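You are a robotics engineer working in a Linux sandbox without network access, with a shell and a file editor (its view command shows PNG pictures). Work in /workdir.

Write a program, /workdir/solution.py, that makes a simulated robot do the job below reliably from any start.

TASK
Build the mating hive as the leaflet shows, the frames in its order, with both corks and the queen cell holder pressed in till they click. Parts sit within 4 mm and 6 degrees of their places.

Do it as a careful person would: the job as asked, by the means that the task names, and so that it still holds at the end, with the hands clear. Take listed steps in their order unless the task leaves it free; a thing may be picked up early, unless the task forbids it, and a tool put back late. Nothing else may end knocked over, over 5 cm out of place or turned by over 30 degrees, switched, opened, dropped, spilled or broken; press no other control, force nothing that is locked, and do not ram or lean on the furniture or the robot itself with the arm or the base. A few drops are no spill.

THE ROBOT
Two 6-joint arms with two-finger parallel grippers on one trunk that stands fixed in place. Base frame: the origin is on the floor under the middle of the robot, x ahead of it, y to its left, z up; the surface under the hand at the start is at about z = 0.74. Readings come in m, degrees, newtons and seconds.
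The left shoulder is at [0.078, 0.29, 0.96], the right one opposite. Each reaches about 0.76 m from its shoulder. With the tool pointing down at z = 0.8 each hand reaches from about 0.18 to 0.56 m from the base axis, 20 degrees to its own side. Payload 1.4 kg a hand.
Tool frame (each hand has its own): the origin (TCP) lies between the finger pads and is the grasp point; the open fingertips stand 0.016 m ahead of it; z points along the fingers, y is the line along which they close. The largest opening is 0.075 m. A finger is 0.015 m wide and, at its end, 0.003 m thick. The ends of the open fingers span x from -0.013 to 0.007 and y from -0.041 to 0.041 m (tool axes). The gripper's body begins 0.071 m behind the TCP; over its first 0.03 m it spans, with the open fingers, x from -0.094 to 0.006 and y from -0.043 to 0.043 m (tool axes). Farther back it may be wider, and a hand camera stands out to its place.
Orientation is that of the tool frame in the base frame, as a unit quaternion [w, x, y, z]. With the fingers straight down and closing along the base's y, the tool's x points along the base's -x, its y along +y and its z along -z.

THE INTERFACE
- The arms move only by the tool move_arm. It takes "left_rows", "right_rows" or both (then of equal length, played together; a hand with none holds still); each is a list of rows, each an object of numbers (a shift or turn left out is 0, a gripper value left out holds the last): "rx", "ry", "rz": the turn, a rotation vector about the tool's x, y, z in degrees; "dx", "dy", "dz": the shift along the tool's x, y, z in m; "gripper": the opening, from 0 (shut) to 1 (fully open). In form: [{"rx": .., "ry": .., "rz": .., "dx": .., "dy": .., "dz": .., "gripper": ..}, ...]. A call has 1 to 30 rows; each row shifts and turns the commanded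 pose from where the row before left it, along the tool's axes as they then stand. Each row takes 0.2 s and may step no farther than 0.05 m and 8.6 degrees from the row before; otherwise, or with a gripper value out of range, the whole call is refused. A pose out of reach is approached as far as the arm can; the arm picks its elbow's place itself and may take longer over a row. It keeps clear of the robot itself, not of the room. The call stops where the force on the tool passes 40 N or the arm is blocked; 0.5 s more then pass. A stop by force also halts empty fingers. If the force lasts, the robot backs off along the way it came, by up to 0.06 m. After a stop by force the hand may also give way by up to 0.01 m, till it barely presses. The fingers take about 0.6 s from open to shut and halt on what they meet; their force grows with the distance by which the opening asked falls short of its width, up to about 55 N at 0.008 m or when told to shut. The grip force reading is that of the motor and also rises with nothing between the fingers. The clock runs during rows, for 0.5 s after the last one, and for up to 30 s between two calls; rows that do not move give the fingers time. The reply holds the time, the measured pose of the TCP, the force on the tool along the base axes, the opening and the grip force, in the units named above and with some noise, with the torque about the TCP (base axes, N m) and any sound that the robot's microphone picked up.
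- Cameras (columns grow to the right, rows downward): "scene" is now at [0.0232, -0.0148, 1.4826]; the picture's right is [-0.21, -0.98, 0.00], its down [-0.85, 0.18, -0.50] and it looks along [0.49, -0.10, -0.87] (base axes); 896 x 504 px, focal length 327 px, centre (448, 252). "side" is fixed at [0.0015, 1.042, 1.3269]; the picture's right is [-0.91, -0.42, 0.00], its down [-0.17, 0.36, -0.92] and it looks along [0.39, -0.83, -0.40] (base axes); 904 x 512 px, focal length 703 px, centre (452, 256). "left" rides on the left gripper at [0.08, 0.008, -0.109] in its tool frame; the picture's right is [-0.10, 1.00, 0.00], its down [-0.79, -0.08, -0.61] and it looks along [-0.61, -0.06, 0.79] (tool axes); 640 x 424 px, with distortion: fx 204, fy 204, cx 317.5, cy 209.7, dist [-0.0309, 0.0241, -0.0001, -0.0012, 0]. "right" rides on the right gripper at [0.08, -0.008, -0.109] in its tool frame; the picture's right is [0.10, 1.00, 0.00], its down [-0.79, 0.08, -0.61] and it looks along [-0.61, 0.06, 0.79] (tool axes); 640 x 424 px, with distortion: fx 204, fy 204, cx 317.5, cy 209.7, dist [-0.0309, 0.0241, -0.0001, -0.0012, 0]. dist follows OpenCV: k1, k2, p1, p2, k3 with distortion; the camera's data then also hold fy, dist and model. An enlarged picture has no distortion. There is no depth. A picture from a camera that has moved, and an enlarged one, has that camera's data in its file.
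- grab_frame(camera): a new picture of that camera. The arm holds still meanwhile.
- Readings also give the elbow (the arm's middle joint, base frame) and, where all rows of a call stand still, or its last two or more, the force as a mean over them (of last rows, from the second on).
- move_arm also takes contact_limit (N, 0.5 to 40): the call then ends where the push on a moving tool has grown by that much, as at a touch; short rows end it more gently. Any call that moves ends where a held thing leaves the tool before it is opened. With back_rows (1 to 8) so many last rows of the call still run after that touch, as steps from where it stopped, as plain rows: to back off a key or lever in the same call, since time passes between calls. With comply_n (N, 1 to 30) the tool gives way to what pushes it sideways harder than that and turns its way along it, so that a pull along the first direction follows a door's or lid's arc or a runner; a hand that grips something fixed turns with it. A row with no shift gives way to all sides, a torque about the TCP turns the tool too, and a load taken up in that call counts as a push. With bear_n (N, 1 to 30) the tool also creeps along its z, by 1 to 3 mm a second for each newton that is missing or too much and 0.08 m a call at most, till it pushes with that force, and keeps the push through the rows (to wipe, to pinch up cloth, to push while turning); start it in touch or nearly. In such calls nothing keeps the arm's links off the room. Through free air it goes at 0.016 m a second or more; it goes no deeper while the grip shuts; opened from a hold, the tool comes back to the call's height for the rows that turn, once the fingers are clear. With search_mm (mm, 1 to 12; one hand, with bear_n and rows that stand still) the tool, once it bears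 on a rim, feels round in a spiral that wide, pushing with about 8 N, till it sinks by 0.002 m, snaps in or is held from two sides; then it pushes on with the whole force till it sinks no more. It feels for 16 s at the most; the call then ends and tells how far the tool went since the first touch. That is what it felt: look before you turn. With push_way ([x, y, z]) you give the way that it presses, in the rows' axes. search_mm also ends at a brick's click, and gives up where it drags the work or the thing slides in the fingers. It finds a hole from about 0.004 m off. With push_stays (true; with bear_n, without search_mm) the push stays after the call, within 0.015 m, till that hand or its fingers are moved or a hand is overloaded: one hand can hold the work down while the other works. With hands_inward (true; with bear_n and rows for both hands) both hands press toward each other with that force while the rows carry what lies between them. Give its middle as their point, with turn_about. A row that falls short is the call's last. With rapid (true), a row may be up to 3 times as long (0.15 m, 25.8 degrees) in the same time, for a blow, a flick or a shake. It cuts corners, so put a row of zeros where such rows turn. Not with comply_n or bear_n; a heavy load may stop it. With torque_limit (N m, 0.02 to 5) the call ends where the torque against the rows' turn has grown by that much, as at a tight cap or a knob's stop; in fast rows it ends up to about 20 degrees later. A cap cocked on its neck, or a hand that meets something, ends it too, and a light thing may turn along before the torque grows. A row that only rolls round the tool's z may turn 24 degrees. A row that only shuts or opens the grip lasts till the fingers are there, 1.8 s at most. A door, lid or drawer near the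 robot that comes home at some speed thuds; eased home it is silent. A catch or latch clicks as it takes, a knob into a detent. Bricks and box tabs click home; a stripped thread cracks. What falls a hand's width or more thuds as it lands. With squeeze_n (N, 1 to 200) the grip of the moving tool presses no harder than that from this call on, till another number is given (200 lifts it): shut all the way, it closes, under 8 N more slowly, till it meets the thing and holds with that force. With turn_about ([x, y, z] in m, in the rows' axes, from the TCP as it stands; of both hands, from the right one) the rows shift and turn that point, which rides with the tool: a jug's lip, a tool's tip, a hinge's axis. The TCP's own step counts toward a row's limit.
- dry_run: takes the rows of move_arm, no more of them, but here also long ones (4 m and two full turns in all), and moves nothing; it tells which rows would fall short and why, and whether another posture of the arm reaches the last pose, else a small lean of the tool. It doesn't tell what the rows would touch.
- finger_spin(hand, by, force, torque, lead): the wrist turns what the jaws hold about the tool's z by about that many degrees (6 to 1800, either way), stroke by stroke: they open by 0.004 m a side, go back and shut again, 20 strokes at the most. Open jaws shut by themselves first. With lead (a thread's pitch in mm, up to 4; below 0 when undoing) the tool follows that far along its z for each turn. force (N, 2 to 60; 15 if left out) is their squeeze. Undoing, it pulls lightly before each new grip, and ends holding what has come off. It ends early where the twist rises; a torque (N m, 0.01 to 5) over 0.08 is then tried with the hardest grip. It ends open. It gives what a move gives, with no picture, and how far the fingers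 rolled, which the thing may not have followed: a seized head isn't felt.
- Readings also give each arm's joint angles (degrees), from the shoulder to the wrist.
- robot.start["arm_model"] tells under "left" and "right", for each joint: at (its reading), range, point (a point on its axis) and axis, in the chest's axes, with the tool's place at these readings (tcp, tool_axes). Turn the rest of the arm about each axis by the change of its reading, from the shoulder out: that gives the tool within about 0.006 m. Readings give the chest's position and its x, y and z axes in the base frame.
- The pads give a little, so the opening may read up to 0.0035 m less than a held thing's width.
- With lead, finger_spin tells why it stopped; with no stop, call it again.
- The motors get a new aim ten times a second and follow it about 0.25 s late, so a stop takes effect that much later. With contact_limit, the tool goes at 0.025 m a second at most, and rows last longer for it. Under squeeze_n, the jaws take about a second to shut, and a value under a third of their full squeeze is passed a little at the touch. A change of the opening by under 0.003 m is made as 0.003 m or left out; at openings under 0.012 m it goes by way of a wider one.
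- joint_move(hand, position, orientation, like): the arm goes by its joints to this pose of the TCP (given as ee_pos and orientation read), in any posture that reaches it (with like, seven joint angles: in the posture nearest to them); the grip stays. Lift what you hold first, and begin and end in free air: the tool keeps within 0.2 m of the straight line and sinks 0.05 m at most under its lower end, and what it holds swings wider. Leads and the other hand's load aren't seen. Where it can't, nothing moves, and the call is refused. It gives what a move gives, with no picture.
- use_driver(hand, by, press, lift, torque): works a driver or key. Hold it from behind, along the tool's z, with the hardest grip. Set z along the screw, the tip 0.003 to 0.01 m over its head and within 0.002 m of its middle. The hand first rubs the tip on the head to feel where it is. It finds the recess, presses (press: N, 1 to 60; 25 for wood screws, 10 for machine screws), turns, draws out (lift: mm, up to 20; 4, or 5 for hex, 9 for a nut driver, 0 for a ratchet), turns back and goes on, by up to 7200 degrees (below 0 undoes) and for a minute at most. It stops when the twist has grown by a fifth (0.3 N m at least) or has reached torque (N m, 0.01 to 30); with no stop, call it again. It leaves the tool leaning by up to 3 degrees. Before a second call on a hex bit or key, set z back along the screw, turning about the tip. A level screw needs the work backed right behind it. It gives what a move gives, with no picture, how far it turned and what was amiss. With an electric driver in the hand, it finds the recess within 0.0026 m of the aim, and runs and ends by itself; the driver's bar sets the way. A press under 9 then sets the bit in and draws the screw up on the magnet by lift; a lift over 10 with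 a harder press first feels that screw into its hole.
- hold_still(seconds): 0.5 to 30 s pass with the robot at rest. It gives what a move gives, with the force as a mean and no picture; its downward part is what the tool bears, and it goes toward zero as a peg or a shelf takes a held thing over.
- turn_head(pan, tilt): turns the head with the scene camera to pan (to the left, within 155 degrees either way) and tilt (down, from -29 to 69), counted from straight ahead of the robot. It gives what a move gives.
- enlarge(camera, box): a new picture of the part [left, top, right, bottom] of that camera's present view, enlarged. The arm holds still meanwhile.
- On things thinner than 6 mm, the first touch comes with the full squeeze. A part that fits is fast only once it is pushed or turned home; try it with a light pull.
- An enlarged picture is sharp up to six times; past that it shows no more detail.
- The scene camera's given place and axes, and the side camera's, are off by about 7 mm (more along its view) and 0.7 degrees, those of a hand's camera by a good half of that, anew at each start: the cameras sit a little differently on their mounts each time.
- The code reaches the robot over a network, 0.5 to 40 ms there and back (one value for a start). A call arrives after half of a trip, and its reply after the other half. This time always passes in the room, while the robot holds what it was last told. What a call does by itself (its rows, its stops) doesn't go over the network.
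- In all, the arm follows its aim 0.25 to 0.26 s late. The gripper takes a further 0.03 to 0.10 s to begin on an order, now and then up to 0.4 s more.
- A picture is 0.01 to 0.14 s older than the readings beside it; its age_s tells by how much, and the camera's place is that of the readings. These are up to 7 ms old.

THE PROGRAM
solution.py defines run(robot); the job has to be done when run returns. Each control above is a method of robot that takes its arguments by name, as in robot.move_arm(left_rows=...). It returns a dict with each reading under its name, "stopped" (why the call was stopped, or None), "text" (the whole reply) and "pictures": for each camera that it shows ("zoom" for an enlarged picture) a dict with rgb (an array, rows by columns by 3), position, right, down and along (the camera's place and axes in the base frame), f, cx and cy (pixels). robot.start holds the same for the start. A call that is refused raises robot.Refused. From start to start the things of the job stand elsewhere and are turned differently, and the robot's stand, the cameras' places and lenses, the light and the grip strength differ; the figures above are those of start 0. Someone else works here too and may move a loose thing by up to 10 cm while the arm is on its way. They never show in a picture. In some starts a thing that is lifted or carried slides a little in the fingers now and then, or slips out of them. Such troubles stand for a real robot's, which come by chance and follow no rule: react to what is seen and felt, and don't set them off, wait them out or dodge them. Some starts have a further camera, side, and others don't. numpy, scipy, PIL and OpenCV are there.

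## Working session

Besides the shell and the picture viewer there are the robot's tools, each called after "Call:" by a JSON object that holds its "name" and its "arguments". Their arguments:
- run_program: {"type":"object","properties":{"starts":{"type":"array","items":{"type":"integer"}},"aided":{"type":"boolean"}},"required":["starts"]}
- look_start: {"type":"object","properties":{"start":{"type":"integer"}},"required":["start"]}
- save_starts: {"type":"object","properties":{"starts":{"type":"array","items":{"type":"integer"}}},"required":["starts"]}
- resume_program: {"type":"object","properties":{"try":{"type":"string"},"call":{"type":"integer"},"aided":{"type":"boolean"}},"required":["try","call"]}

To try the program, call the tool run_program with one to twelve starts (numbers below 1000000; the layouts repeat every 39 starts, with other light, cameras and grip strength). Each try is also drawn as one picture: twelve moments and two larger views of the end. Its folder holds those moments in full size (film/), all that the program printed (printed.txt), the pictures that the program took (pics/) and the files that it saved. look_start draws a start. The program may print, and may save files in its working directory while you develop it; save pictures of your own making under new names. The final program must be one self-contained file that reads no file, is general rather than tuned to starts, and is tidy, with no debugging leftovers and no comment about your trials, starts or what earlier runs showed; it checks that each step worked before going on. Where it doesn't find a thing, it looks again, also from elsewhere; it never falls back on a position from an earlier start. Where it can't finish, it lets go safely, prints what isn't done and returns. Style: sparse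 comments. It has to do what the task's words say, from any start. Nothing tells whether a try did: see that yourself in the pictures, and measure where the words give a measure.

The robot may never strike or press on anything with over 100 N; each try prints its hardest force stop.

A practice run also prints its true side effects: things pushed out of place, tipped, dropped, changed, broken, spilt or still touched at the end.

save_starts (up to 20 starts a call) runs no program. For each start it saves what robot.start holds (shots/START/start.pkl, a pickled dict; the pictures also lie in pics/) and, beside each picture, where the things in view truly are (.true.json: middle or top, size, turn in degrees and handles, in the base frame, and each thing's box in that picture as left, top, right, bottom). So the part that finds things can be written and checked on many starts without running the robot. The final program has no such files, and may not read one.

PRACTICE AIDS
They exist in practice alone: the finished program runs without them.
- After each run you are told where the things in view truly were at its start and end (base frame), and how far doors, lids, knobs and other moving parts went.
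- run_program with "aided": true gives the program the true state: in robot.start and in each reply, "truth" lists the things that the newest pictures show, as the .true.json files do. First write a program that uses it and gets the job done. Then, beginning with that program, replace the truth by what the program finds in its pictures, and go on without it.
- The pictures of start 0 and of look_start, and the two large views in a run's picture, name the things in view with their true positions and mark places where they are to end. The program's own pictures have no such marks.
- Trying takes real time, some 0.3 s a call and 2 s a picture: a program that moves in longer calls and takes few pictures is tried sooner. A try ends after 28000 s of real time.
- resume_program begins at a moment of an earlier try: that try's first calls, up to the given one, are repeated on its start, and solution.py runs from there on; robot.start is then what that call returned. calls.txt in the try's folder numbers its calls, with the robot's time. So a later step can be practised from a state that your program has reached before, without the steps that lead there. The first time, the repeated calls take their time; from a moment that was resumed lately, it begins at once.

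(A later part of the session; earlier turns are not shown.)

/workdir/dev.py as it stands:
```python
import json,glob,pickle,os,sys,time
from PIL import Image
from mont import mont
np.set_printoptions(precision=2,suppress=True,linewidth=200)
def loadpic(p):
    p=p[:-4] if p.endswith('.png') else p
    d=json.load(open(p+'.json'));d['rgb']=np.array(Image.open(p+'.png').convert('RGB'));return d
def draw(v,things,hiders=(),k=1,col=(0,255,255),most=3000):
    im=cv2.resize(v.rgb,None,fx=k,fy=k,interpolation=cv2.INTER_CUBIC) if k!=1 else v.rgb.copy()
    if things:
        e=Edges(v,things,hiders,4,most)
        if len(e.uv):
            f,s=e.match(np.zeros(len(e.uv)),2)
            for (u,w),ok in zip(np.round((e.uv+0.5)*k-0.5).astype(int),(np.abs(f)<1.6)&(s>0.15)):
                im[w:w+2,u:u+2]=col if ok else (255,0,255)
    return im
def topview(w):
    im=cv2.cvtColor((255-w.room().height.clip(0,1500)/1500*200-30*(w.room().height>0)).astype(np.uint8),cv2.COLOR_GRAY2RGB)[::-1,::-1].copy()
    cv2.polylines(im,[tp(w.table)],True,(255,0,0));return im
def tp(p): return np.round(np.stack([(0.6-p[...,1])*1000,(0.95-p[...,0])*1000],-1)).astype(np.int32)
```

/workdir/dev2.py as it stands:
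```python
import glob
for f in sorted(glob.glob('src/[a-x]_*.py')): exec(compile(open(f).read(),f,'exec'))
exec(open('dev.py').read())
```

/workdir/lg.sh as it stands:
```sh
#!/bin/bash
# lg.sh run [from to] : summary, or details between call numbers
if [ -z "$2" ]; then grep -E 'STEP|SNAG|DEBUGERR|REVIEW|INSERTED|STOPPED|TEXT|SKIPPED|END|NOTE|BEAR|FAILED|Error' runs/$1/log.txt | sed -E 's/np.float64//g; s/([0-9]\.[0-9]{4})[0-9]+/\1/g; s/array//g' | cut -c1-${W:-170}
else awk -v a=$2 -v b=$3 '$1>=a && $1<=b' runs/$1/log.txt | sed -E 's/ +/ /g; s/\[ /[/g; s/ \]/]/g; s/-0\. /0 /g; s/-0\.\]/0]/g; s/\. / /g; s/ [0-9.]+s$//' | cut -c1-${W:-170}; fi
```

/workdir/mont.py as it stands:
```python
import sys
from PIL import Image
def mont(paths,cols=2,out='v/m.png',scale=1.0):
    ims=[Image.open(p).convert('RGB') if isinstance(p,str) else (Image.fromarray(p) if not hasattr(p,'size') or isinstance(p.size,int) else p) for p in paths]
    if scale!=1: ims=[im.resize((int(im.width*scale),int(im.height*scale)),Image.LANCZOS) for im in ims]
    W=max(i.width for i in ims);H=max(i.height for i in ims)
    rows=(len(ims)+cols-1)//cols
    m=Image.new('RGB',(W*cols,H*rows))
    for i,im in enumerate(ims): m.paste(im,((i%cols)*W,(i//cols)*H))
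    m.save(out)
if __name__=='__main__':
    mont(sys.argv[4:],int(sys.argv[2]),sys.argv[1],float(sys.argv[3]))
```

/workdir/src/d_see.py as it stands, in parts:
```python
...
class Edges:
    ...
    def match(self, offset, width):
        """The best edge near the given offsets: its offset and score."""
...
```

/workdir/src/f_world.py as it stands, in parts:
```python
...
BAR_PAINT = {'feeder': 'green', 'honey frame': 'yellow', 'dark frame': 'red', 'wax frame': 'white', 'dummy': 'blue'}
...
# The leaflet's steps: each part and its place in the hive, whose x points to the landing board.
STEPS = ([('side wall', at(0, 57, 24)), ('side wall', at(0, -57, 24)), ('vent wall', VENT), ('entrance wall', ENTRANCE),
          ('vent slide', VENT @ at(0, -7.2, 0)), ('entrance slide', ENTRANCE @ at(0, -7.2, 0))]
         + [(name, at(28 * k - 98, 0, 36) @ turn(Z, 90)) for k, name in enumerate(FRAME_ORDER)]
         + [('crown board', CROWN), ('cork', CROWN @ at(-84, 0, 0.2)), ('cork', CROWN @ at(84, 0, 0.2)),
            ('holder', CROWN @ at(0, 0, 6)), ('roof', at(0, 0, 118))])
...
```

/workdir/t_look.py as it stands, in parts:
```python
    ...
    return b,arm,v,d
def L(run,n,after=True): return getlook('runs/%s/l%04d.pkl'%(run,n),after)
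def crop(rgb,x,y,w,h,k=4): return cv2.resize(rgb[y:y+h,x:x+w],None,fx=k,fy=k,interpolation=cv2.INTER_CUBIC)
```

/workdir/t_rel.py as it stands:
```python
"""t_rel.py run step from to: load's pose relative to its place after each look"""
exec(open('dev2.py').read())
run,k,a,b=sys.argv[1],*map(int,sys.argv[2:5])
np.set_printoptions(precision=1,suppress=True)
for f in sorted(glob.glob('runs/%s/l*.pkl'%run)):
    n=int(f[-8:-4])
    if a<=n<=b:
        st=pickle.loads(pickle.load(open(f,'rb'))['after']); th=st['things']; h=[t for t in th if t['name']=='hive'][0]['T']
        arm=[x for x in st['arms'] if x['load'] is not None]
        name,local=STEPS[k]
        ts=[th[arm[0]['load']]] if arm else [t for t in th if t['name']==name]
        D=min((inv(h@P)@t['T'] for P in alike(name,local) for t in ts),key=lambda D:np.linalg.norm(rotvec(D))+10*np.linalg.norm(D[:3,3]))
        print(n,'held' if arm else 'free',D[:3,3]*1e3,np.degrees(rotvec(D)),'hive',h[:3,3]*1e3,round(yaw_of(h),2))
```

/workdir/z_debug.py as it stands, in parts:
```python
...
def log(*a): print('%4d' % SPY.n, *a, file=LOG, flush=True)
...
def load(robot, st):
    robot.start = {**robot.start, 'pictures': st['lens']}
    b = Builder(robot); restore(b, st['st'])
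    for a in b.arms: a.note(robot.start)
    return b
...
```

View /tmp/m.png

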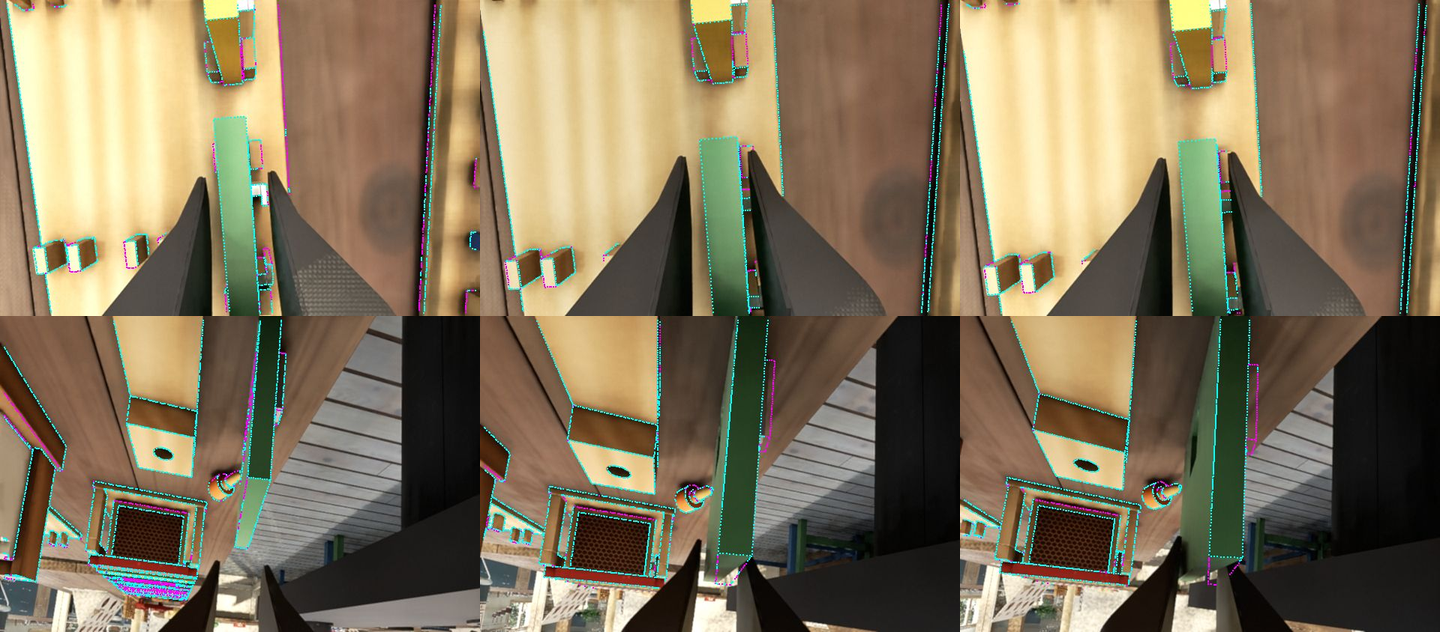

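```bash
cd /workdir && W=210 ./lg.sh 016_start1 123 132;  W=210 ./lg.sh 016_start1 143 192; python3 t_rel.py 016_start1 2 150 300
```

```text
 123 look l f363 arm[-2.3 0.1 -2.1 0.4 0 -0.2] m0.79 | side wall 0.71/223 [-0.1 0.7 -0.6 -0.1 0.1 -0.3] T:side[-1 12 0.]
 123 INSERTED 
 123 STEP 2 vent wall real 630s clock 319
 123 PLAN vent wall right place 1.6 [-18.8 0 79.2] y z [-0.7 0 -0.7] S [437.6 -54.8 763.8]
 126 go l [-110 0 65 85 90 0.] qerr [-0.6 0.5 -1.2 -0.1 -1.2 -0.7] sag [0.4 0 -0.3 0.7 0.8 0.6]
 127 grip r [24.] ->22.4
 130 go r [45 47 67 33 60 -38.] qerr [-0.8 -0.5 -0.1 1.1 -0.7 -0.8] sag [0.2 0.2 0.4 -1 0.2 0.5]
 131 look r f355 arm[-0.2 -3.6 -4.2 -1 -0.2 -0.3] m0.72 | vent wall 0.42/155 [0.5 0.2 0 0 -0.2 0] T:vent[-2 10 0]
 131 SNAG the vent wall is not where it was ['run', 'step', 'advance', 'sight', 'see_part']
 131 RECOVER
 132 grip r [24.] ->22.4
 143 NOTE search [] missing []
 143 REVIEW missing [] [('vent slide', array([326.7, -105.3, 755.8]))]
 143 PLAN vent wall right place 1.6 [-18.8 0 79.2] y z [-0.7 0 -0.7] S [437.6 -54.8 763.8]
 144 grip r [24.] ->22.4
 147 go r [45 47 67 32 60 -38.] qerr [-0.6 -0.5 0.4 1.1 -0.4 -0.7] sag [0.2 0.1 0.3 -1 0.4 0.6]
 148 look r f355 arm[-0.1 -3.3 -3 -0.9 -0.2 -0.3] m0.74 | vent wall 0.49/148 [1.2 -0.1 0.1 0 -0.8 0.2] T:vent[-1 10 0]
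 149 go r [45 50 69 27 60 -37.] qerr [0 -0.1 0.5 -0.9 0.1 0.2] sag [0.2 0.2 -0.2 -0.1 0.2 0.4]
 150 look r f359 arm[-1.1 0.3 -1.7 -0.1 0.1 0.2] m0.70 | vent wall 0.43/132 [-0.2 -0.2 0 0 0.1 0.1] T:vent[-1 10 0]
 151 glide r err [-0.7 0.2 1.6 0.1 -0.1 -0.1] F [-3.4 -4.3 0.5]
 152 look r f326 arm[1.4 -1.3 -0.9 -0.1 0 -0.2] m0.76 | vent wall 0.48/90 [0 0.2 0 0 0 0.] T:vent[-1 10 0]
 153 grip r [12 7 0 0.] ->9.2
 154 glide r err [-0.7 -0.6 -3 -0.2 0.2 0.1] F [1.3 0.9 -2.]
 155 look r f324 arm[-0.3 -0.2 -1.7 -0.2 0.1 -0.1] m0.73 | held 0.61/163 [-0.2 0.2 -0.1 -0.1 -1 0.2] T:vent[-1 10 0.]
 157 go r [38 15 95 30 116 27.] qerr [-0.2 -0.1 0.1 0.2 -0.3 0.1] sag [0.4 0.3 -0.3 -0.3 0.5 0.3]
 158 look r f325 arm[-0.6 2 -2.1 -0.2 -0.2 0.2] m0.81 | hive 0.74/74 [-0.2 0.3 0 0 0 -0.2] | held 0.76/217 [1.4 -0.1 -1.3 0.1 0.7 -0.3] T:vent[1 11 -1.]
 159 glide r err [-0.3 0.1 -0.8 -0.3 -0.2 0] F [-1 -1.3 -1.1]
 160 look r f325 arm[-0.2 0 0.3 0.1 0 0.] m0.79 | hive 0.75/73 [0.1 0.1 0 0 0 -0.2] | held 0.73/224 [0.6 -0.1 -0.4 0 0.2 0] T:vent[1 11 -2.]
 162 look r f324 arm[0.6 -0.5 0.5 0.1 -0.1 0] m0.79 | hive 0.82/88 [-0.4 0.5 0.1 0 0 -0.1] | held 0.81/208 [-0.6 0.2 -1.7 -0.5 -3.2 0.3] T:vent[1 11 -3.]
 163 glide r err [1.8 0.6 1.4 0.2 0.1 -0.1] F [0 -0.2 1.]
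 164 look r f330 arm[-0.5 1 -0.5 0 -0.1 0.1] m0.81 | hive 0.81/65 [0.2 -0.5 0.1 0 0 0.2] | held 0.74/212 [0.5 -0.3 -0.2 0.2 0.3 0.1] T:vent[1 11 -2.]
 165 glide r err [-0.5 0.7 -0.5 0 0 0.2] F [0.3 0.5 -0.7]
 166 look r f329 arm[0.2 -0.6 -0.2 0 0.1 -0.1] m0.78 | hive 0.51/67 [0.2 -0.1 0 0 0 0.] | held 0.77/212 [0 0 0.1 0 0.1 0.] T:vent[1 11 -2.]
 168 look r f329 arm[0.2 -0.7 0.5 0 0.1 0] m0.79 | hive 0.76/78 [-0.5 0.6 0.1 0 0 -0.1] | held 0.80/200 [0 0.1 1 0 -3.3 0] T:vent[0 11 -1.]
 169 glide r err [-0.5 -1 -1.3 -0.1 0.1 0.1] F [-1.9 -2.2 -1.3]
 170 look r f323 arm[-0.2 0.9 -0.5 -0.1 -0.1 0.1] m0.82 | hive 0.70/66 [0.1 -0.4 0.1 0 0 0.2] | held 0.78/206 [1.7 -0.1 0.5 0.2 1.6 -0.3] T:vent[2 12 0]
 171 glide r err [0.7 0.7 1.3 0.3 -0.1 -0.3] F [-0.2 0.7 -0.5]
 172 look r f323 arm[-0.2 0.7 -0.4 -0.1 0 0.1] m0.80 | hive 0.86/65 [0 -0.2 0 0 0 0.1] | held 0.69/220 [1.1 -0.2 1 0.4 1.6 -0.2] T:vent[3 12 0.]
 173 glide r err [0.2 -0.1 0.3 -0.1 -0.2 -0.1] F [0.8 0.1 -1.]
 174 look r f323 arm[0 -0.4 0 0 0.1 0] m0.78 | hive 0.69/74 [0.2 0.1 -0.1 0 0 -0.1] | held 0.69/220 [0 0 0.9 0.1 0.6 0.] T:vent[3 12 1.]
 177 look r f322 arm[-0.1 0.1 0.7 0.1 0 0.1] m0.79 | hive 0.71/84 [0 0.2 0 0 0 -0.1] | held 0.80/206 [-0.2 0.1 0.1 -0.1 -3.5 0] T:vent[3 12 1.]
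 178 glide r err [-1 -0.7 -1.3 -0.1 0.3 0.] F [-0.6 -1.1 -1.5]
 179 look r f312 arm[0.2 -0.3 -0.8 -0.1 0 0] m0.82 | hive 0.84/74 [-0.3 0.1 0.1 0 0 0] | held 0.75/216 [0.9 -0.1 0.2 0.1 0.8 -0.1] T:vent[3 12 2.]
 182 look r f312 arm[0.6 -0.9 0.4 0 -0.1 -0.1] m0.81 | hive 0.81/82 [0 0.1 0 0 0 0.] | held 0.73/212 [0.2 0.1 0.7 -0.1 -2.3 -0.1] T:vent[3 12 2.]
 182 SNAG the vent wall does not go in ['<module>', 'run', 'step', 'advance', 'insert']
 182 RECOVER
 183 glide r err [1.3 0.1 0.7 0.3 -0.4 0] F [-0.9 -0.8 -2.]
 184 look r f304 arm[-0.5 0.9 -1.1 -0.1 0.1 0.1] m0.83 | hive 0.86/73 [-0.1 -0.5 0 0 0 0.2] | held 0.77/211 [-0.1 0 0.2 0.1 0 0.] T:vent[3 11 2.]
 184 PLAN vent wall right place 1.6 [-18.8 0 79.2] y z [-0.7 0 -0.7] S [437.8 -54.4 764.1]
 185 go r [39 12 104 20 121 25.] qerr [0 0.1 -0.1 -0.3 0 -0.2] sag [0.2 -0.1 0 0 0.2 0.3]
 186 look r f304 arm[-0.2 0.7 0 0 0 0.] m0.82 | hive 0.73/81 [0.4 -0.4 0 0 0 0.] | held 0.76/214 [0.3 0 0.3 0.1 0.5 0] T:vent[4 12 2.]
 187 glide r err [-0.7 -1.5 -0.7 -0.2 0.2 0.1] F [1.1 0.8 -0.7]
 188 look r f304 arm[0 -0.4 0.1 0 0 0] m0.81 | hive 0.77/72 [-0.3 0.3 0.1 0 0 -0.1] | held 0.76/218 [0.1 0 -0.2 0 0 0] T:vent[3 12 3.]
 189 glide r err [-0.3 0.6 1.1 -0.1 -0.2 0.1] F [-0.5 -0.9 -0.3]
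 190 look r f304 arm[0.1 0 -0.3 0 0 0.] m0.82 | hive 0.66/70 [-0.3 -0.1 0.1 0 0 0.2] | held 0.78/211 [-0.4 0 0.1 0.1 -0.2 0.1] T:vent[2 12 3.]
 192 look r f304 arm[0.1 0.1 0.7 0 -0.1 0] m0.84 | hive 0.75/81 [0.2 0.2 -0.1 0 0 -0.2] | held 0.84/204 [-0.2 0.1 -0.2 0 -2.5 0.1] T:vent[3 12 2.]
 192 SNAG the vent wall has slid in the fingers ['step', 'advance', 'insert', 'see', 'see_load']
 192 RECOVER
150 free [  22.8 -221.3  -15.9] [ 0.7  0.7 90.7] hive [ 438.6 -179.8  739.8] -89.57
152 free [  22.8 -221.5  -15.9] [ 0.8  0.7 90.8] hive [ 438.6 -179.8  739.8] -89.57
155 held [  22.9 -219.     9.4] [ 1.5 -0.4 90.6] hive [ 438.6 -179.8  739.8] -89.57
158 held [ -2.5  -4.8 129.9] [-1.1  0.9  0.5] hive [ 438.4 -179.6  739.8] -89.79
160 held [ -0.1   0.1 107.6] [0.1 0.3 0.2] hive [ 438.6 -179.4  739.8] -89.97
162 held [  1.5   0.7 100.3] [ 0.1 -2.8  0.2] hive [ 438.2 -178.9  739.8] -90.05
164 held [ -2.4  -2.8 109.1] [-0.3  0.4  0. ] hive [ 438.4 -179.4  739.9] -89.9
166 held [  0.5  -0.2 107.4] [ 0. -0.  0.] hive [ 438.6 -179.5  739.9] -89.86
168 held [  4.1   1.4 100.8] [-0.1 -3.   0.1] hive [ 438.1 -178.9  739.9] -89.99
170 held [ -2.6  -0.7 107.6] [-0.2  1.6 -0.1] hive [ 438.2 -179.3  740. ] -89.83
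172 held [ -3.   -2.6 110.2] [-0.6  1.7 -0.1] hive [ 438.3 -179.4  740. ] -89.74
174 held [ -0.1   0.6 108.9] [-0.   0.7  0.2] hive [ 438.4 -179.3  739.9] -89.88
177 held [  3.9   0.2 101.3] [-0.3 -2.8 -0.3] hive [ 438.4 -179.2  739.9] -90.01
179 held [ -0.5   1.2 106.6] [0.1 0.5 0. ] hive [ 438.1 -179.   740. ] -90.04
182 held [  0.   -0.  102.2] [-0.4 -1.7  0. ] hive [ 438.2 -178.9  739.9] -90.02
184 held [ -1.4  -1.7 111.7] [-0.6 -1.4  0. ] hive [ 438.1 -179.3  740. ] -89.87
186 held [ -1.4  -2.3 130.4] [-0.1  0.7  0.3] hive [ 438.5 -179.8  740. ] -89.83
188 held [  0.9   2.5 107.4] [ 0.2 -0.2  0.2] hive [ 438.3 -179.4  740. ] -89.97
190 held [  0.1  -0.4 108.4] [ 0.2 -0.1  0. ] hive [ 438.  -179.6  740.1] -89.8
192 held [  0.5  -1.2 101.9] [-0.3 -1.8  0.1] hive [ 438.2 -179.4  740. ] -90.01
194 held [ -0.3  -2.  108.6] [-0.3 -1.9 -0.1] hive [ 438.  -179.6  740.1] -89.78
196 held [ -2.1  -0.4 129.6] [-0.3  0.5 -0.3] hive [ 437.8 -179.6  740.1] -89.78
198 held [  1.5   1.1 107.2] [0.2 0.1 0.4] hive [ 438.1 -179.5  740. ] -89.99
200 held [ -2.9  -1.9 103.2] [-0.6 -0.1 -0.1] hive [ 438.  -179.4  740.1] -89.91
202 held [ -1.1  -2.4 108.3] [-0.4 -0.3 -0.1] hive [ 438.  -179.6  740.1] -89.8
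204 held [  1.7   1.4 107.5] [ 0.3 -0.4  0.1] hive [ 437.9 -179.4  740.1] -90.04
206 held [ -1.5  -1.7 102.4] [-0.6 -1.1 -0.1] hive [ 437.9 -179.5  740. ] -89.96
208 held [ -0.6  -2.1 108.1] [-0.1  0.2  0.2] hive [ 437.8 -179.7  740.1] -89.86
210 held [  0.4   0.3 107.7] [-0.1  0.  -0. ] hive [ 437.8 -179.7  740.1] -89.83
213 held [  0.8  -0.  103. ] [-0.3 -0.7 -0.4] hive [ 438.  -179.7  740. ] -90.05
215 held [  0.6   0.9 106.5] [ 0.1 -0.3 -0.2] hive [ 437.5 -179.7  740.1] -89.95
218 held [ -2.6  -1.1 102.2] [-0.4 -0.8 -0. ] hive [ 437.1 -179.6  740.2] -89.88
220 held [ -2.   -2.8 111.1] [-0.3 -1.2  0.1] hive [ 437.2 -179.8  740.1] -89.89
222 held [ -1.9  -3.4 131.2] [-0.2  0.7  0.1] hive [ 437.6 -180.6  740.1] -89.81
224 held [  0.8   1.4 108. ] [ 0.1 -0.1 -0.1] hive [ 437.4 -179.8  740.1] -89.87
226 held [ -3.   -1.  102.7] [-0.5 -0.2  0.2] hive [ 437.  -179.7  740.2] -89.76
228 held [  2.4  -0.6 105.5] [ 0.1 -0.4  0.8] hive [ 436.9 -179.8  740.2] -89.82
230 held [  0.1   0.2 108. ] [-0.1 -0.1 -0.2] hive [ 436.8 -179.8  740.3] -89.95
232 held [ -4.4  -2.  103.2] [-0.6  0.1 -0.4] hive [ 436.5 -179.7  740.3] -89.85
234 held [  1.2  -0.7 108.3] [ 0.2 -0.3  0.4] hive [ 436.9 -179.9  740.3] -89.85
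237 held [  3.   -0.  100.7] [ 0.3 -2.6 -1.1] hive [ 436.6 -180.1  740.3] -89.81
239 held [  2.   -1.4 109.6] [ 0.1 -2.8 -1.3] hive [ 436.5 -180.2  740.3] -89.66
241 held [-37.  338.2  12.4] [-0.7 -0.6 -9.2] hive [ 436.7 -179.5  740.3] -89.55
247 free [-38.6 342.4 -23.4] [  0.1   0.4 -10.7] hive [ 436.7 -179.5  740.3] -89.51
250 free [-39.8 342.1 -23.2] [  0.2   0.3 -10.2] hive [ 437.  -179.8  740.3] -89.58
252 free [-39.5 342.6 -23.1] [  0.    0.1 -10.1] hive [ 437.6 -179.4  740.3] -89.68
254 free [-39.  342.6 -22.9] [ -0.1  -0.1 -10.1] hive [ 437.7 -179.2  740.2] -89.67
257 held [-39.4 343.2   7.5] [ -0.1  -0.2 -10.1] hive [ 437.7 -178.9  740.2] -89.66
260 held [ -0.7  -1.4 126. ] [ 0.9  0.4 -0.2] hive [ 438.9 -180.7  740.1] -89.98
262 held [  0.6   0.9 108. ] [0.2 0.  0.2] hive [ 439.1 -181.   740. ] -90.03
264 held [  1.5   1.5 104. ] [-0.1 -0.3  0.1] hive [ 439.4 -180.7  740. ] -90.02
266 held [  1.    0.6 105.9] [ 0.  -0.5  0.3] hive [ 439.  -180.7  739.9] -90.03
268 held [  3.4  -0.9 102.5] [-0.6 -2.  -0.3] hive [ 438.7 -180.5  740. ] -90.06
270 held [  0.2  -0.8 107.9] [-0.   0.3 -0.2] hive [ 439.  -180.8  739.9] -90.03
273 held [-0.1 -1.  99.9] [-0.5  0.1 -0. ] hive [ 439.  -180.8  739.8] -90.04
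282 free [ 0.  -0.5 11.6] [-0.3 -0.   1.7] hive [ 439.  -180.9  739.9] -90.02
297 free [ 0.1 -0.4 11.1] [-0.5 -0.1  1.6] hive [ 439.1 -180.8  739.9] -89.98
```

```bash
cd /workdir && python3 mont.py /tmp/m.png 3 0.85 runs/016_start1/o0{131,160,174,190,282,297}.jpg; W=210 ./lg.sh 016_start1 268 283
```

```text
 268 look r f410 arm[0.3 -0.2 0.9 0.2 0 0] m0.72 | hive 0.14/153 [-0.2 0.2 0 0 0 0] | held 0.74/268 [0 0.1 0.5 0 -2.2 0] T:vent[-2 10 0]
 269 glide r err [0.1 0.1 0.6 0.1 -0.2 -0.3] F [-2.8 -0.9 -1.5]
 270 look r f391 arm[-0.6 0.3 -0.9 -0.1 0.1 0.] m0.73 | hive 0.22/148 [0.3 -0.3 -0.1 0 0 0.] | held 0.71/273 [0.1 -0.1 0 0.1 0.2 0.1] T:vent[-1 10 0]
 273 look r f399 arm[0.2 0.1 0.5 0 -0.1 0] m0.73 | hive 0.16/151 [0 -0.1 0 0 0 0] | held 0.69/270 [0 0 0.2 0 0.1 0] T:vent[-2 10 0]
 274 glide r err [-0.1 0.2 2 0.5 -0.1 0.] F [0.3 0.7 1.]
 275 glide r err [-0.9 1 2.8 0.6 -0.1 0.1] F [-0.5 0.4 1.2]
 276 glide r err [-0.8 1.2 2.1 0.6 -0.1 0] F [1 -0.1 1.1]
 277 glide r err [-0.6 0.9 1.7 0.7 -0.1 -0.1] F [-2.8 -1.7 -0.4]
 278 glide r err [-0.6 0.7 4 0.7 -0.2 -0.2] F [1.9 2.1 5.2]
 279 glide r err [-0.2 0.2 0.7 0.1 -0.1 0.] F [3.3 3.6 0.8]
 280 grip r [12 24.] ->24.1
 281 glide r err [-0.1 -0.4 -0.8 0.2 0.1 0.5] F [-0.7 -0.5 -1.8]
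 281 before confirm [-0.3 2.1 0.8 0.8 -0.3 -0.2]
 282 look r f502 arm[0.6 -1.4 -0.2 0 -0.1 -0.2] m0.71 | vent wall 0.69/64 [0 -0.5 11.3 0 0.2 1.8] T:vent[-1 9 12.] BAD hive 0.06/118
 282 SNAG the vent wall does not sit at its place ['run', 'step', 'advance', 'insert', 'confirm']
 282 RECOVER
 283 grip r [24.1] ->24.1
```

View /tmp/m.png

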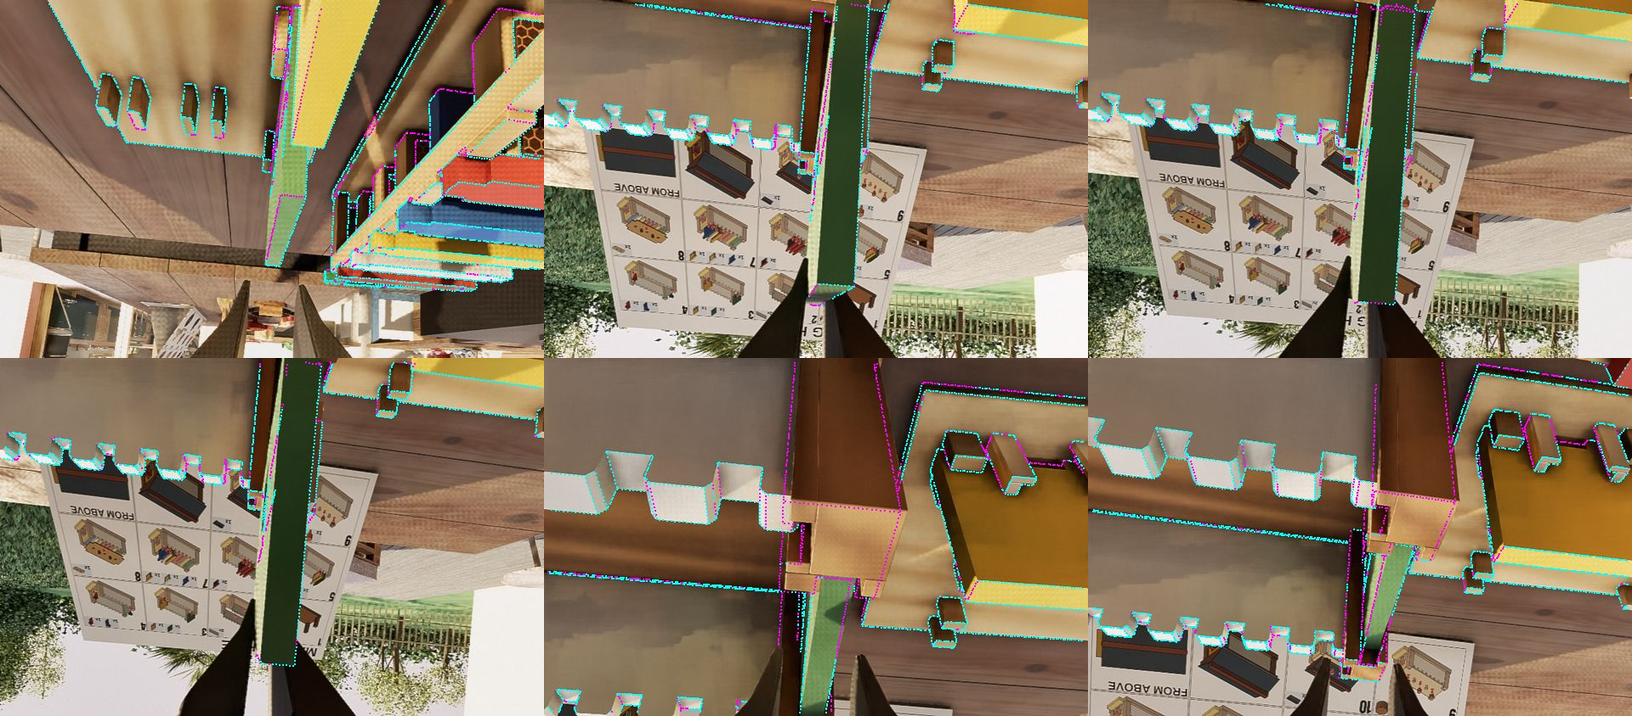

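```bash
cd /workdir && cat > t_stat.py <<'EOF'
"""t_stat.py runprefix.. : per insertion: part, camera elevation, tilt, looks, outcome"""
exec(open('dev2.py').read())
import re
rows=[]
for run in sorted(sum([glob.glob('runs/%s_*'%p) for p in sys.argv[1].split(',')],[])):
    cur=None
    for ln in open(run+'/log.txt'):
        m=re.match(r'\s*(\d+) (.*)',ln)
        if not m: continue
        n,t=int(m[1]),m[2]
        if t.startswith('look') and '| held' in t and t.count('|')==2:
            if cur is None:
                st=pickle.loads(pickle.load(open('%s/l%04d.pkl'%(run,n),'rb'))['after'])
                a=[x for x in st['arms'] if x['load'] is not None][0]; T=a['T']; v=T[:3,:3]@[80,0,-109]
                cur=dict(run=run[5:].replace('_start','/'),n=n,name=st['things'][a['load']]['name'],elev=np.degrees(np.arcsin(v[2]/135.2)),tilt=np.degrees(np.arccos(-T[2,2])),looks=0,ax='xyz'[np.abs(a['G'][:3,1]).argmax()],q3=a['q'][2])
            cur['looks']+=1
        elif cur and (t.startswith('INSERTED') or t.startswith('SNAG')):
            cur['out']='ok' if t[0]=='I' else t[5:].split('[')[0][-22:]; rows.append(cur); cur=None
def kind(n): return 'end' if n in('vent wall','entrance wall') else 'slide' if 'slide' in n else 'frame' if n in BAR_PAINT else n
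for k in dict.fromkeys(kind(n) for n,_ in STEPS):
    r=sorted([x for x in rows if kind(x['name'])==k],key=lambda x:x['elev'])
    if k=='frame':
        for lo in range(0,100,15):
            q=[x for x in r if lo<=x['elev']<lo+15]
            if q: print(' frame elev',lo,len(q),'looks %.1f'%np.mean([x['looks'] for x in q]),[(x['run'],x['n'],x['out']) for x in q if x['out']!='ok'])
    else: print(k,':',' '.join('%.0f%s/%d%s'%(x['elev'],x['ax'],x['looks'],'' if x['out']=='ok' else '!(%s@%d)'%(x['run'],x['n'])) for x in r))
EOF
python3 t_stat.py 015,016
```

```text
side wall : 7y/7 8x/4!(016/7@124) 8x/3 8x/3 8x/3 8x/3 9x/4 9x/6 9x/3 9y/3 9x/3 9x/3 9x/3 9x/3 9x/3 9x/3 9x/3 9x/3 9y/3 9x/3 9x/3 9x/3 9x/3 9x/3 9x/3 9x/3 9y/3 9x/3 9x/3 9x/7 10x/3 10y/3 10y/4 10y/5 23y/11!(016/11@202) 23y/11!(016/18@250) 23y/3 23y/3 24y/3 24y/12!(016/11@176) 24y/1!(016/11@175) 24y/10!(016/18@228) 24x/3 24y/3 24x/5 25y/4 26y/12!(016/18@273) 27y/5!(016/11@226) 30y/4 39y/3!(016/7@277) 39y/4 39y/4!(016/7@314) 39x/4 39y/3!(016/7@239) 39y/3!(016/7@163) 39y/3!(016/7@201) 39x/3 47y/4 68y/3
end : -10y/8!(016/1@239) -6y/9!(016/1@220) -5y/11!(015/0@311) -3y/11!(015/0@287) -3y/10!(015/0@265) 1y/8!(015/0@226) 1y/12!(016/1@194) 1y/11!(015/0@202) 1y/10!(015/0@243) 3y/5!(016/1@184) 3y/11!(015/0@178) 6y/6 8y/12!(016/1@158) 8y/3 8y/7 9y/4 9y/3 9y/3 9y/11!(015/0@154) 15y/6!(015/14@191) 23y/4 23y/3 23y/3 23y/3!(015/10@259) 23y/3 23y/3 23y/3 23y/3 24y/5 24y/1!(015/14@173) 24y/3!(015/2@151) 24y/6 24y/3 24y/3 24y/3 24y/3 24y/8 24y/7 24y/3 24y/3 31y/1!(015/14@175) 32y/2!(015/14@178) 33y/4 34y/4 35y/10!(015/3@295) 36y/6 36y/10!(016/18@428) 37y/5!(015/14@181) 38y/11!(015/6@383) 38y/4 38y/3 38y/10!(016/18@406) 38y/5 38y/5 38y/10!(015/4@200) 38y/3 38y/3 38y/9!(015/3@275) 38y/6 38y/3 38y/5 39y/3 39y/3 39y/3 39y/6 39y/11!(015/6@359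) 39y/3 39y/6 39y/3
slide : -8x/4 5x/1!(015/1@302) 5x/4 5x/1!(015/1@321) 5x/1!(015/1@340) 5x/1!(015/1@283) 6x/3 7x/3 7x/3!(016/0@836) 7x/3 7x/3!(016/0@435) 7x/3 7x/3 7x/3 7x/3 8x/3 8x/3!(016/0@918) 8x/3!(016/0@590) 8x/4 8x/3!(016/0@506) 8x/3!(016/0@672) 8x/3 8x/4 8x/4!(016/0@748) 8x/3 9x/3 9x/3 9x/3 9x/3 9x/3 9x/4!(016/0@352) 54x/4 55x/3 55x/8 55x/3 56x/3 56x/4 68x/4 68x/3 69x/4 69x/5 69x/3 70x/3 70x/3 70x/3 70x/3 70x/3 71x/3 74x/7 80x/3 81x/3 84x/3
 frame elev 0 11 looks 3.3 []
 frame elev 15 62 looks 3.4 [('015/9', 667, ' now the measured one '), ('015/9', 648, 's slid in the fingers '), ('015/9', 659, ' now the measured one '), ('015/9', 640, ' now the measured one ')]
 frame elev 30 95 looks 3.3 [('015/9', 651, ' now the measured one '), ('015/9', 624, 's slid in the fingers '), ('016/14', 378, 's slid in the fingers '), ('015/9', 632, ' now the measured one '), ('016/14', 381, 'der is not to be seen '), ('015/9', 616, ' now the measured one '), ('015/1', 490, ' not sit at its place '), ('016/14', 373, ' caught on its way in '), ('016/14', 689, ' not sit at its place '), ('015/1', 454, ' not sit at its place '), ('016/14', 748, ' not sit at its place '), ('016/14', 653, ' not sit at its place '), ('016/8', 464, 's slid in the fingers '), ('016/8', 460, ' now the measured one '), ('016/8', 469, 's slid in the fingers '), ('016/8', 468, 'each of the right arm ')]
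 frame elev 45 1 looks 4.0 []
crown board : 35x/4 38x/3 38x/12!(016/9@672) 38x/3 38x/3 39x/4 39x/3 39x/3 39x/3 39x/3 39x/3 40x/3 52x/3 53x/3 53x/3 54x/3 54x/3 54x/3
cork : -21y/3 4y/10!(015/5@635) 4y/5 5y/10!(015/5@612) 6x/8 10y/9!(015/5@592) 12x/3 21x/9!(015/6@876) 25x/5 25x/3 26x/4!(015/6@896) 26y/3 27y/3 39y/3 40y/3 40y/3 40x/3 40x/3 40x/5 40x/3 40y/3 41y/3 53y/3 53y/3 53x/3 53y/3 53y/3 53x/3 54x/3 54x/3 54y/3 54y/3 55y/3 56x/3 56x/3 68x/3
holder : -23y/4 -22y/4 -22y/5 -22y/3 -21y/3 -8y/4 -8y/3 -8y/3 -7y/3 -7y/4 -7y/3 -7y/3 -6y/3
roof : -20y/8!(015/6@1050) -20y/15!(015/10@891) 10y/3 11y/3 11y/3 24y/3 24y/3 25y/3 25y/3 39y/4 39y/1!(016/13@724) 40y/5 83y/9!(015/10@956) 83y/7 86y/10!(015/10@977) 86y/10!(015/10@1000) 87y/11!(015/10@1023) 87y/10!(015/10@1073) 87y/11!(015/10@1048) 87y/3!(015/10@1096)
```

```bash
cd /workdir && W=200 ./lg.sh 016_start11 150 252 | grep -v glide | sed -E 's/arm\[[^]]*\]//' | head -70; python3 t_rel.py 016_start11 1 170 200
```

```text
 150 look l f338  m0.80 | hive 0.76/195 [-0.2 0.2 0 0 0 0.] | held 0.65/359 [0 0 0.1 0 0 0] T:side[6 4 0.]
 156 grip l [12 24.] ->24.5
 157 before confirm [-1 -1.6 0.6 -0.2 -0.3 0.1]
 158 look l f366  m0.81 | side wall 0.70/105 [0.1 0.1 0.2 -0.2 0.1 -0.1] T:side[5 3 0.]
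 158 INSERTED 
 158 STEP 1 side wall real 673s clock 377
 158 PLAN side wall left place 0.5 [2 0 79.5] y z [0.5 0 -0.9] S [388.3 -87.8 763.7]
 159 grip l [24.] ->24.5
 160 go l [0 53 48 80 62 -95.] qerr [0.1 -0.5 1.3 -1.1 -0.8 0.3] sag [-0.2 0.5 -1.3 0.8 0.2 -0.4]
 161 look l f370  m0.74 | side wall 0.93/400 [0.7 0 0 0 -0.5 0] T:side[3 3 0.]
 162 go l [1 52 56 72 63 -94.] qerr [-0.1 0.3 -0.4 0.3 0.2 -0.3] sag [-0.1 0.2 -0.9 0.4 0 -0.1]
 163 look l f354  m0.70 | side wall 0.69/395 [-0.8 0.1 0 0 0.7 0] T:side[3 3 0.]
 165 look l f330  m0.71 | side wall 0.67/390 [0.1 -0.4 0 0 -0.2 0.1] T:side[3 3 0.]
 167 look l f329  m0.70 | side wall 0.65/392 [0 0 0 0 -0.1 0] T:side[3 3 0.]
 169 look l f328  m0.71 | side wall 0.66/394 [-0.1 0.1 0 0 0 0.] T:side[3 3 0.]
 170 grip l [12 7 0 0.] ->9.6
 172 look l f328  m0.74 | held 0.77/461 [-1.5 -0.3 2.4 -0.2 -1.1 0.1] T:side[4 6 1.]
 174 go l [49 41 51 64 72 -40.] qerr [0.2 0.3 -0.7 0.6 0.2 0.2] sag [-0.3 0 -0.2 -0.2 -0.2 -0.3]
 175 look l f328  m0.83 | hive 0.78/169 [0.2 -0.4 0 0 0 0.1] | held 0.75/462 [-5.2 -0.4 -2.5 0 0.1 0] T:side[6 10 3.]
 175 SNAG the side wall has slid in the fingers ['step', 'advance', 'insert', 'see', 'see_load']
 175 RECOVER
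 176 look l f329  m0.81 | hive 0.78/169 [-0.1 0.1 0.1 0 0 0.] | held 0.74/464 [-0.4 0 0.4 0.1 0.2 0] T:side[6 10 3.]
 176 PLAN side wall left place 0.3 [7.9 0 85.5] y z [0.5 0 -0.9] S [388.2 -87.8 763.8]
 177 go l [49 43 45 67 72 -40.] qerr [-0.1 0.1 -0.1 0.2 0 0] sag [-0.2 -0.1 -0.1 -0.3 -0.2 -0.2]
 178 look l f329  m0.83 | hive 0.74/168 [0.1 0 0 0 0 0.] | held 0.74/464 [0 0 0 0 0 0] T:side[5 10 3.]
 180 look l f329  m0.84 | hive 0.78/161 [-0.1 0.1 0.1 0 0 0] | held 0.76/463 [0.5 0 -0.4 0 -0.2 0] T:side[6 9 3.]
 182 look l f329  m0.84 | hive 0.75/161 [-0.1 0.1 0 0 0 0.] | held 0.76/463 [-0.1 0 0.2 0 0 0] T:side[5 10 3.]
 184 look l f329  m0.84 | hive 0.76/162 [0.2 0 0 0 0 0] | held 0.76/463 [0.1 0 -0.1 0 0 0] T:side[6 10 3.]
 186 look l f329  m0.84 | hive 0.75/157 [-0.1 0 0 0 0 0.] | held 0.76/465 [0.1 0 -0.2 0 0.1 0] T:side[6 10 2.]
 188 look l f329  m0.84 | hive 0.76/162 [0 0.3 0 0 0 0.] | held 0.77/465 [0.1 0.1 -0.2 0 0 0] T:side[6 9 3.]
 190 look l f329  m0.85 | hive 0.77/160 [-0.2 -0.2 0.1 0 0 0] | held 0.76/465 [0.1 0 -0.2 0 0.3 0] T:side[6 9 2.]
 192 look l f329  m0.84 | hive 0.77/161 [0.4 0.3 0 0 0 0.] | held 0.76/465 [0 -0.1 0.1 0 0 0.] T:side[6 10 2.]
 195 look l f329  m0.85 | hive 0.77/158 [-0.2 0 0 0 0 0.] | held 0.77/464 [0.1 0 -0.2 0 0.3 0] T:side[6 9 2.]
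 197 look l f329  m0.84 | hive 0.77/161 [0 0.2 0 0 0 0.] | held 0.78/464 [0 0 0 0 0 0] T:side[6 10 2.]
 200 look l f329  m0.85 | hive 0.77/155 [0.2 -0.1 0 0 0 0] | held 0.77/464 [0.7 0.2 -1.2 0 0.6 -0.1] T:side[6 7 2.]
 200 SNAG the side wall does not go in ['<module>', 'run', 'step', 'advance', 'insert']
 200 RECOVER
 202 look l f333  m0.81 | hive 0.75/156 [0.1 -0.1 0 0 0 0.] | held 0.67/462 [-1.7 -0.2 -1.4 0 -0.9 0.2] T:side[6 10 3.]
 202 PLAN side wall left place 0.3 [7.9 0 85.5] y z [0.5 0 -0.9] S [388.5 -87.6 764.]
 203 go l [49 43 44 68 73 -40.] qerr [0.2 0.2 -0.5 0.1 0.1 0] sag [-0.5 -0.1 0.4 -0.5 -0.3 -0.3]
 204 look l f333  m0.84 | hive 0.72/170 [-0.1 -0.1 0 0 0 0.] | held 0.76/455 [-1.3 0 1 0.2 0.7 -0.1] T:side[6 11 4.]
 206 look l f331  m0.85 | hive 0.74/162 [-0.1 0.2 0 0 0 0.] | held 0.79/453 [-0.1 0 0.3 0 0.1 0.] T:side[6 10 3.]
 208 look l f331  m0.85 | hive 0.76/157 [0.1 0 0 0 0 0] | held 0.77/469 [0.2 0.1 -0.6 0 2 0] T:side[7 10 3.]
 210 look l f330  m0.84 | hive 0.74/163 [0.1 0 0 0 0 0] | held 0.78/469 [0 0 0 0.1 0 0] T:side[6 10 4.]
 212 look l f330  m0.84 | hive 0.75/160 [-0.2 -0.3 0 0 0 0] | held 0.75/469 [0 0 0.1 0 0.6 0] T:side[7 9 3.]
 214 look l f329  m0.83 | hive 0.73/165 [0.1 0 0 0 0 0.] | held 0.76/469 [0 0 0 0 0 0.] T:side[6 10 3.]
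 217 look l f329  m0.84 | hive 0.73/156 [-0.1 0.1 0 0 0 0.] | held 0.72/467 [-0.1 -0.1 0.6 -0.2 1.5 0.1] T:side[6 9 3.]
 219 look l f328  m0.83 | hive 0.74/160 [0.2 -0.1 0 0 0 0] | held 0.75/469 [0 0 -0.3 0.1 0.2 -0.1] T:side[6 10 3.]
 221 look l f328  m0.83 | hive 0.74/161 [0.1 -0.1 0 0 0 0] | held 0.77/468 [0 0 -0.2 0 0.1 0] T:side[7 9 4.]
 224 look l f328  m0.83 | hive 0.74/155 [-0.2 0 0 0 0 0.] | held 0.75/470 [-0.1 0 0.1 0 0.8 0] T:side[6 10 3.]
 224 SNAG the side wall does not go in ['<module>', 'run', 'step', 'advance', 'insert']
 224 RECOVER
 226 look l f327  m0.83 | hive 0.72/163 [0 -0.1 0 0 0 0] | held 0.76/470 [0 0 -0.1 0.1 0.1 0] T:side[7 9 3.]
 226 PLAN side wall left place 0.3 [7.9 0 85.5] y z [0.5 0 -0.9] S [388.5 -87.9 764.1]
 227 go l [50 53 27 79 77 -40.] qerr [0 -0.8 1 -1.2 -0.2 -0.2] sag [-0.3 0.3 -0.4 0 0.2 -0.1]
 228 look l f327  m0.83 | hive 0.75/165 [0.1 0.1 0 0 0 0] | held 0.76/470 [0 0 0 0 0 0.] T:side[6 9 3.]
 230 look l f327  m0.82 | hive 0.74/159 [0.1 0 0 0 0 0.] | held 0.71/469 [-0.2 -0.1 0.5 -0.1 -0.1 0.1] T:side[6 10 4.]
 232 look l f327  m0.82 | hive 0.72/159 [-0.1 -0.1 0 0 0 0] | held 0.72/469 [0 0 0 0 0 0] T:side[6 10 3.]
 234 look l f327  m0.83 | hive 0.72/152 [-0.1 0 0 0 0 0.] | held 0.70/471 [-0.1 0 0 0.1 3.2 0] T:side[6 10 4.]
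 234 SNAG the side wall has slid in the fingers ['step', 'advance', 'insert', 'see', 'see_load']
 234 RECOVER
 236 look l f328  m0.83 | hive 0.73/158 [0.2 -0.2 0 0 0 0] | held 0.75/466 [-1.3 -0.1 1.5 0 0.8 0.1] T:side[7 11 5.]
 236 PLAN side wall left set down 6.7 [7.7 0 87.4] y z [0.4 0 -0.9] S [335.9 -62.2 740.]
 236 NOTE set_down left 
 237 go l [54 37 80 45 79 -39.] qerr [-0.1 0.4 -1 1 -0.1 -0.1] sag [-0.3 0 0.2 -0.9 -0.1 -0.3]
 238 look l f323  m0.81 | held 0.75/466 [0.2 0 -0.1 -0.1 0 0.] T:side[7 9 5.]
 242 grip l [12 24.] ->23.9
 244 look l f363  m0.82 | side wall 0.93/408 [0.9 -7.3 1.2 0.4 -0.4 0.3] T:side[6 3 1.]
 244 PLAN side wall right place 0.3 [-1 0 79.1] y z [-0.3 0 -1.] S [388.7 -87.5 764.1]
 247 go l [-110 0 65 85 90 0.] qerr [-0.3 0 -0.2 -1 0 -1.1] sag [0 0 0.4 0.1 0 0.7]
172 held [-331.4  159.9   13.1] [-0.1  0.9 -2.3] hive [445.1 -87.2 739.7] -89.87
175 held [ -4.4  -3.8 121.6] [-0.2  0.7 -0.2] hive [445.3 -87.6 739.8] -89.76
176 held [ -4.5  -3.6 121.7] [-0.1  0.5 -0.2] hive [445.3 -87.5 739.8] -89.75
178 held [ -1.2   0.1 128.8] [-0.1  0.1 -0. ] hive [445.4 -87.6 739.8] -89.73
180 held [  2.1   0.8 109.9] [ 0.2 -0.1 -0.2] hive [445.3 -87.5 739.9] -89.73
182 held [ -1.6  -1.9 104.9] [-0.3  0.2  0.1] hive [445.2 -87.4 739.9] -89.72
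184 held [  0.4   0.9 108.2] [ 0.1  0.1 -0.1] hive [445.4 -87.4 739.9] -89.74
186 held [  4.5   1.7 102.4] [ 0.4 -1.1 -0.2] hive [445.3 -87.4 740. ] -89.7
188 held [  0.2  -1.3 107.9] [ 0.2  0.1 -0.2] hive [445.3 -87.2 740. ] -89.67
190 held [  3.2   2.  102. ] [ 0.1 -1.2 -0.3] hive [445.  -87.4 740.1] -89.69
192 held [  2.   -0.9 108.4] [ 0.  -0.1 -0.2] hive [445.4 -87.1 740.1] -89.68
195 held [  5.8   2.4 101.2] [ 0.3 -1.7 -0.2] hive [445.2 -87.2 740.1] -89.66
197 held [ -0.   -1.9 107.2] [-0.2  0.1  0. ] hive [445.3 -87.  740.1] -89.64
200 held [ 10.    1.4 100.3] [ 0.3 -2.3 -0.2] hive [445.5 -87.1 740.1] -89.69
```

```bash
cd /workdir && python3 mont.py /tmp/m.png 2 1.2 runs/016_start11/o0{169,172,175,150}.jpg
```

```text
(no output)
```

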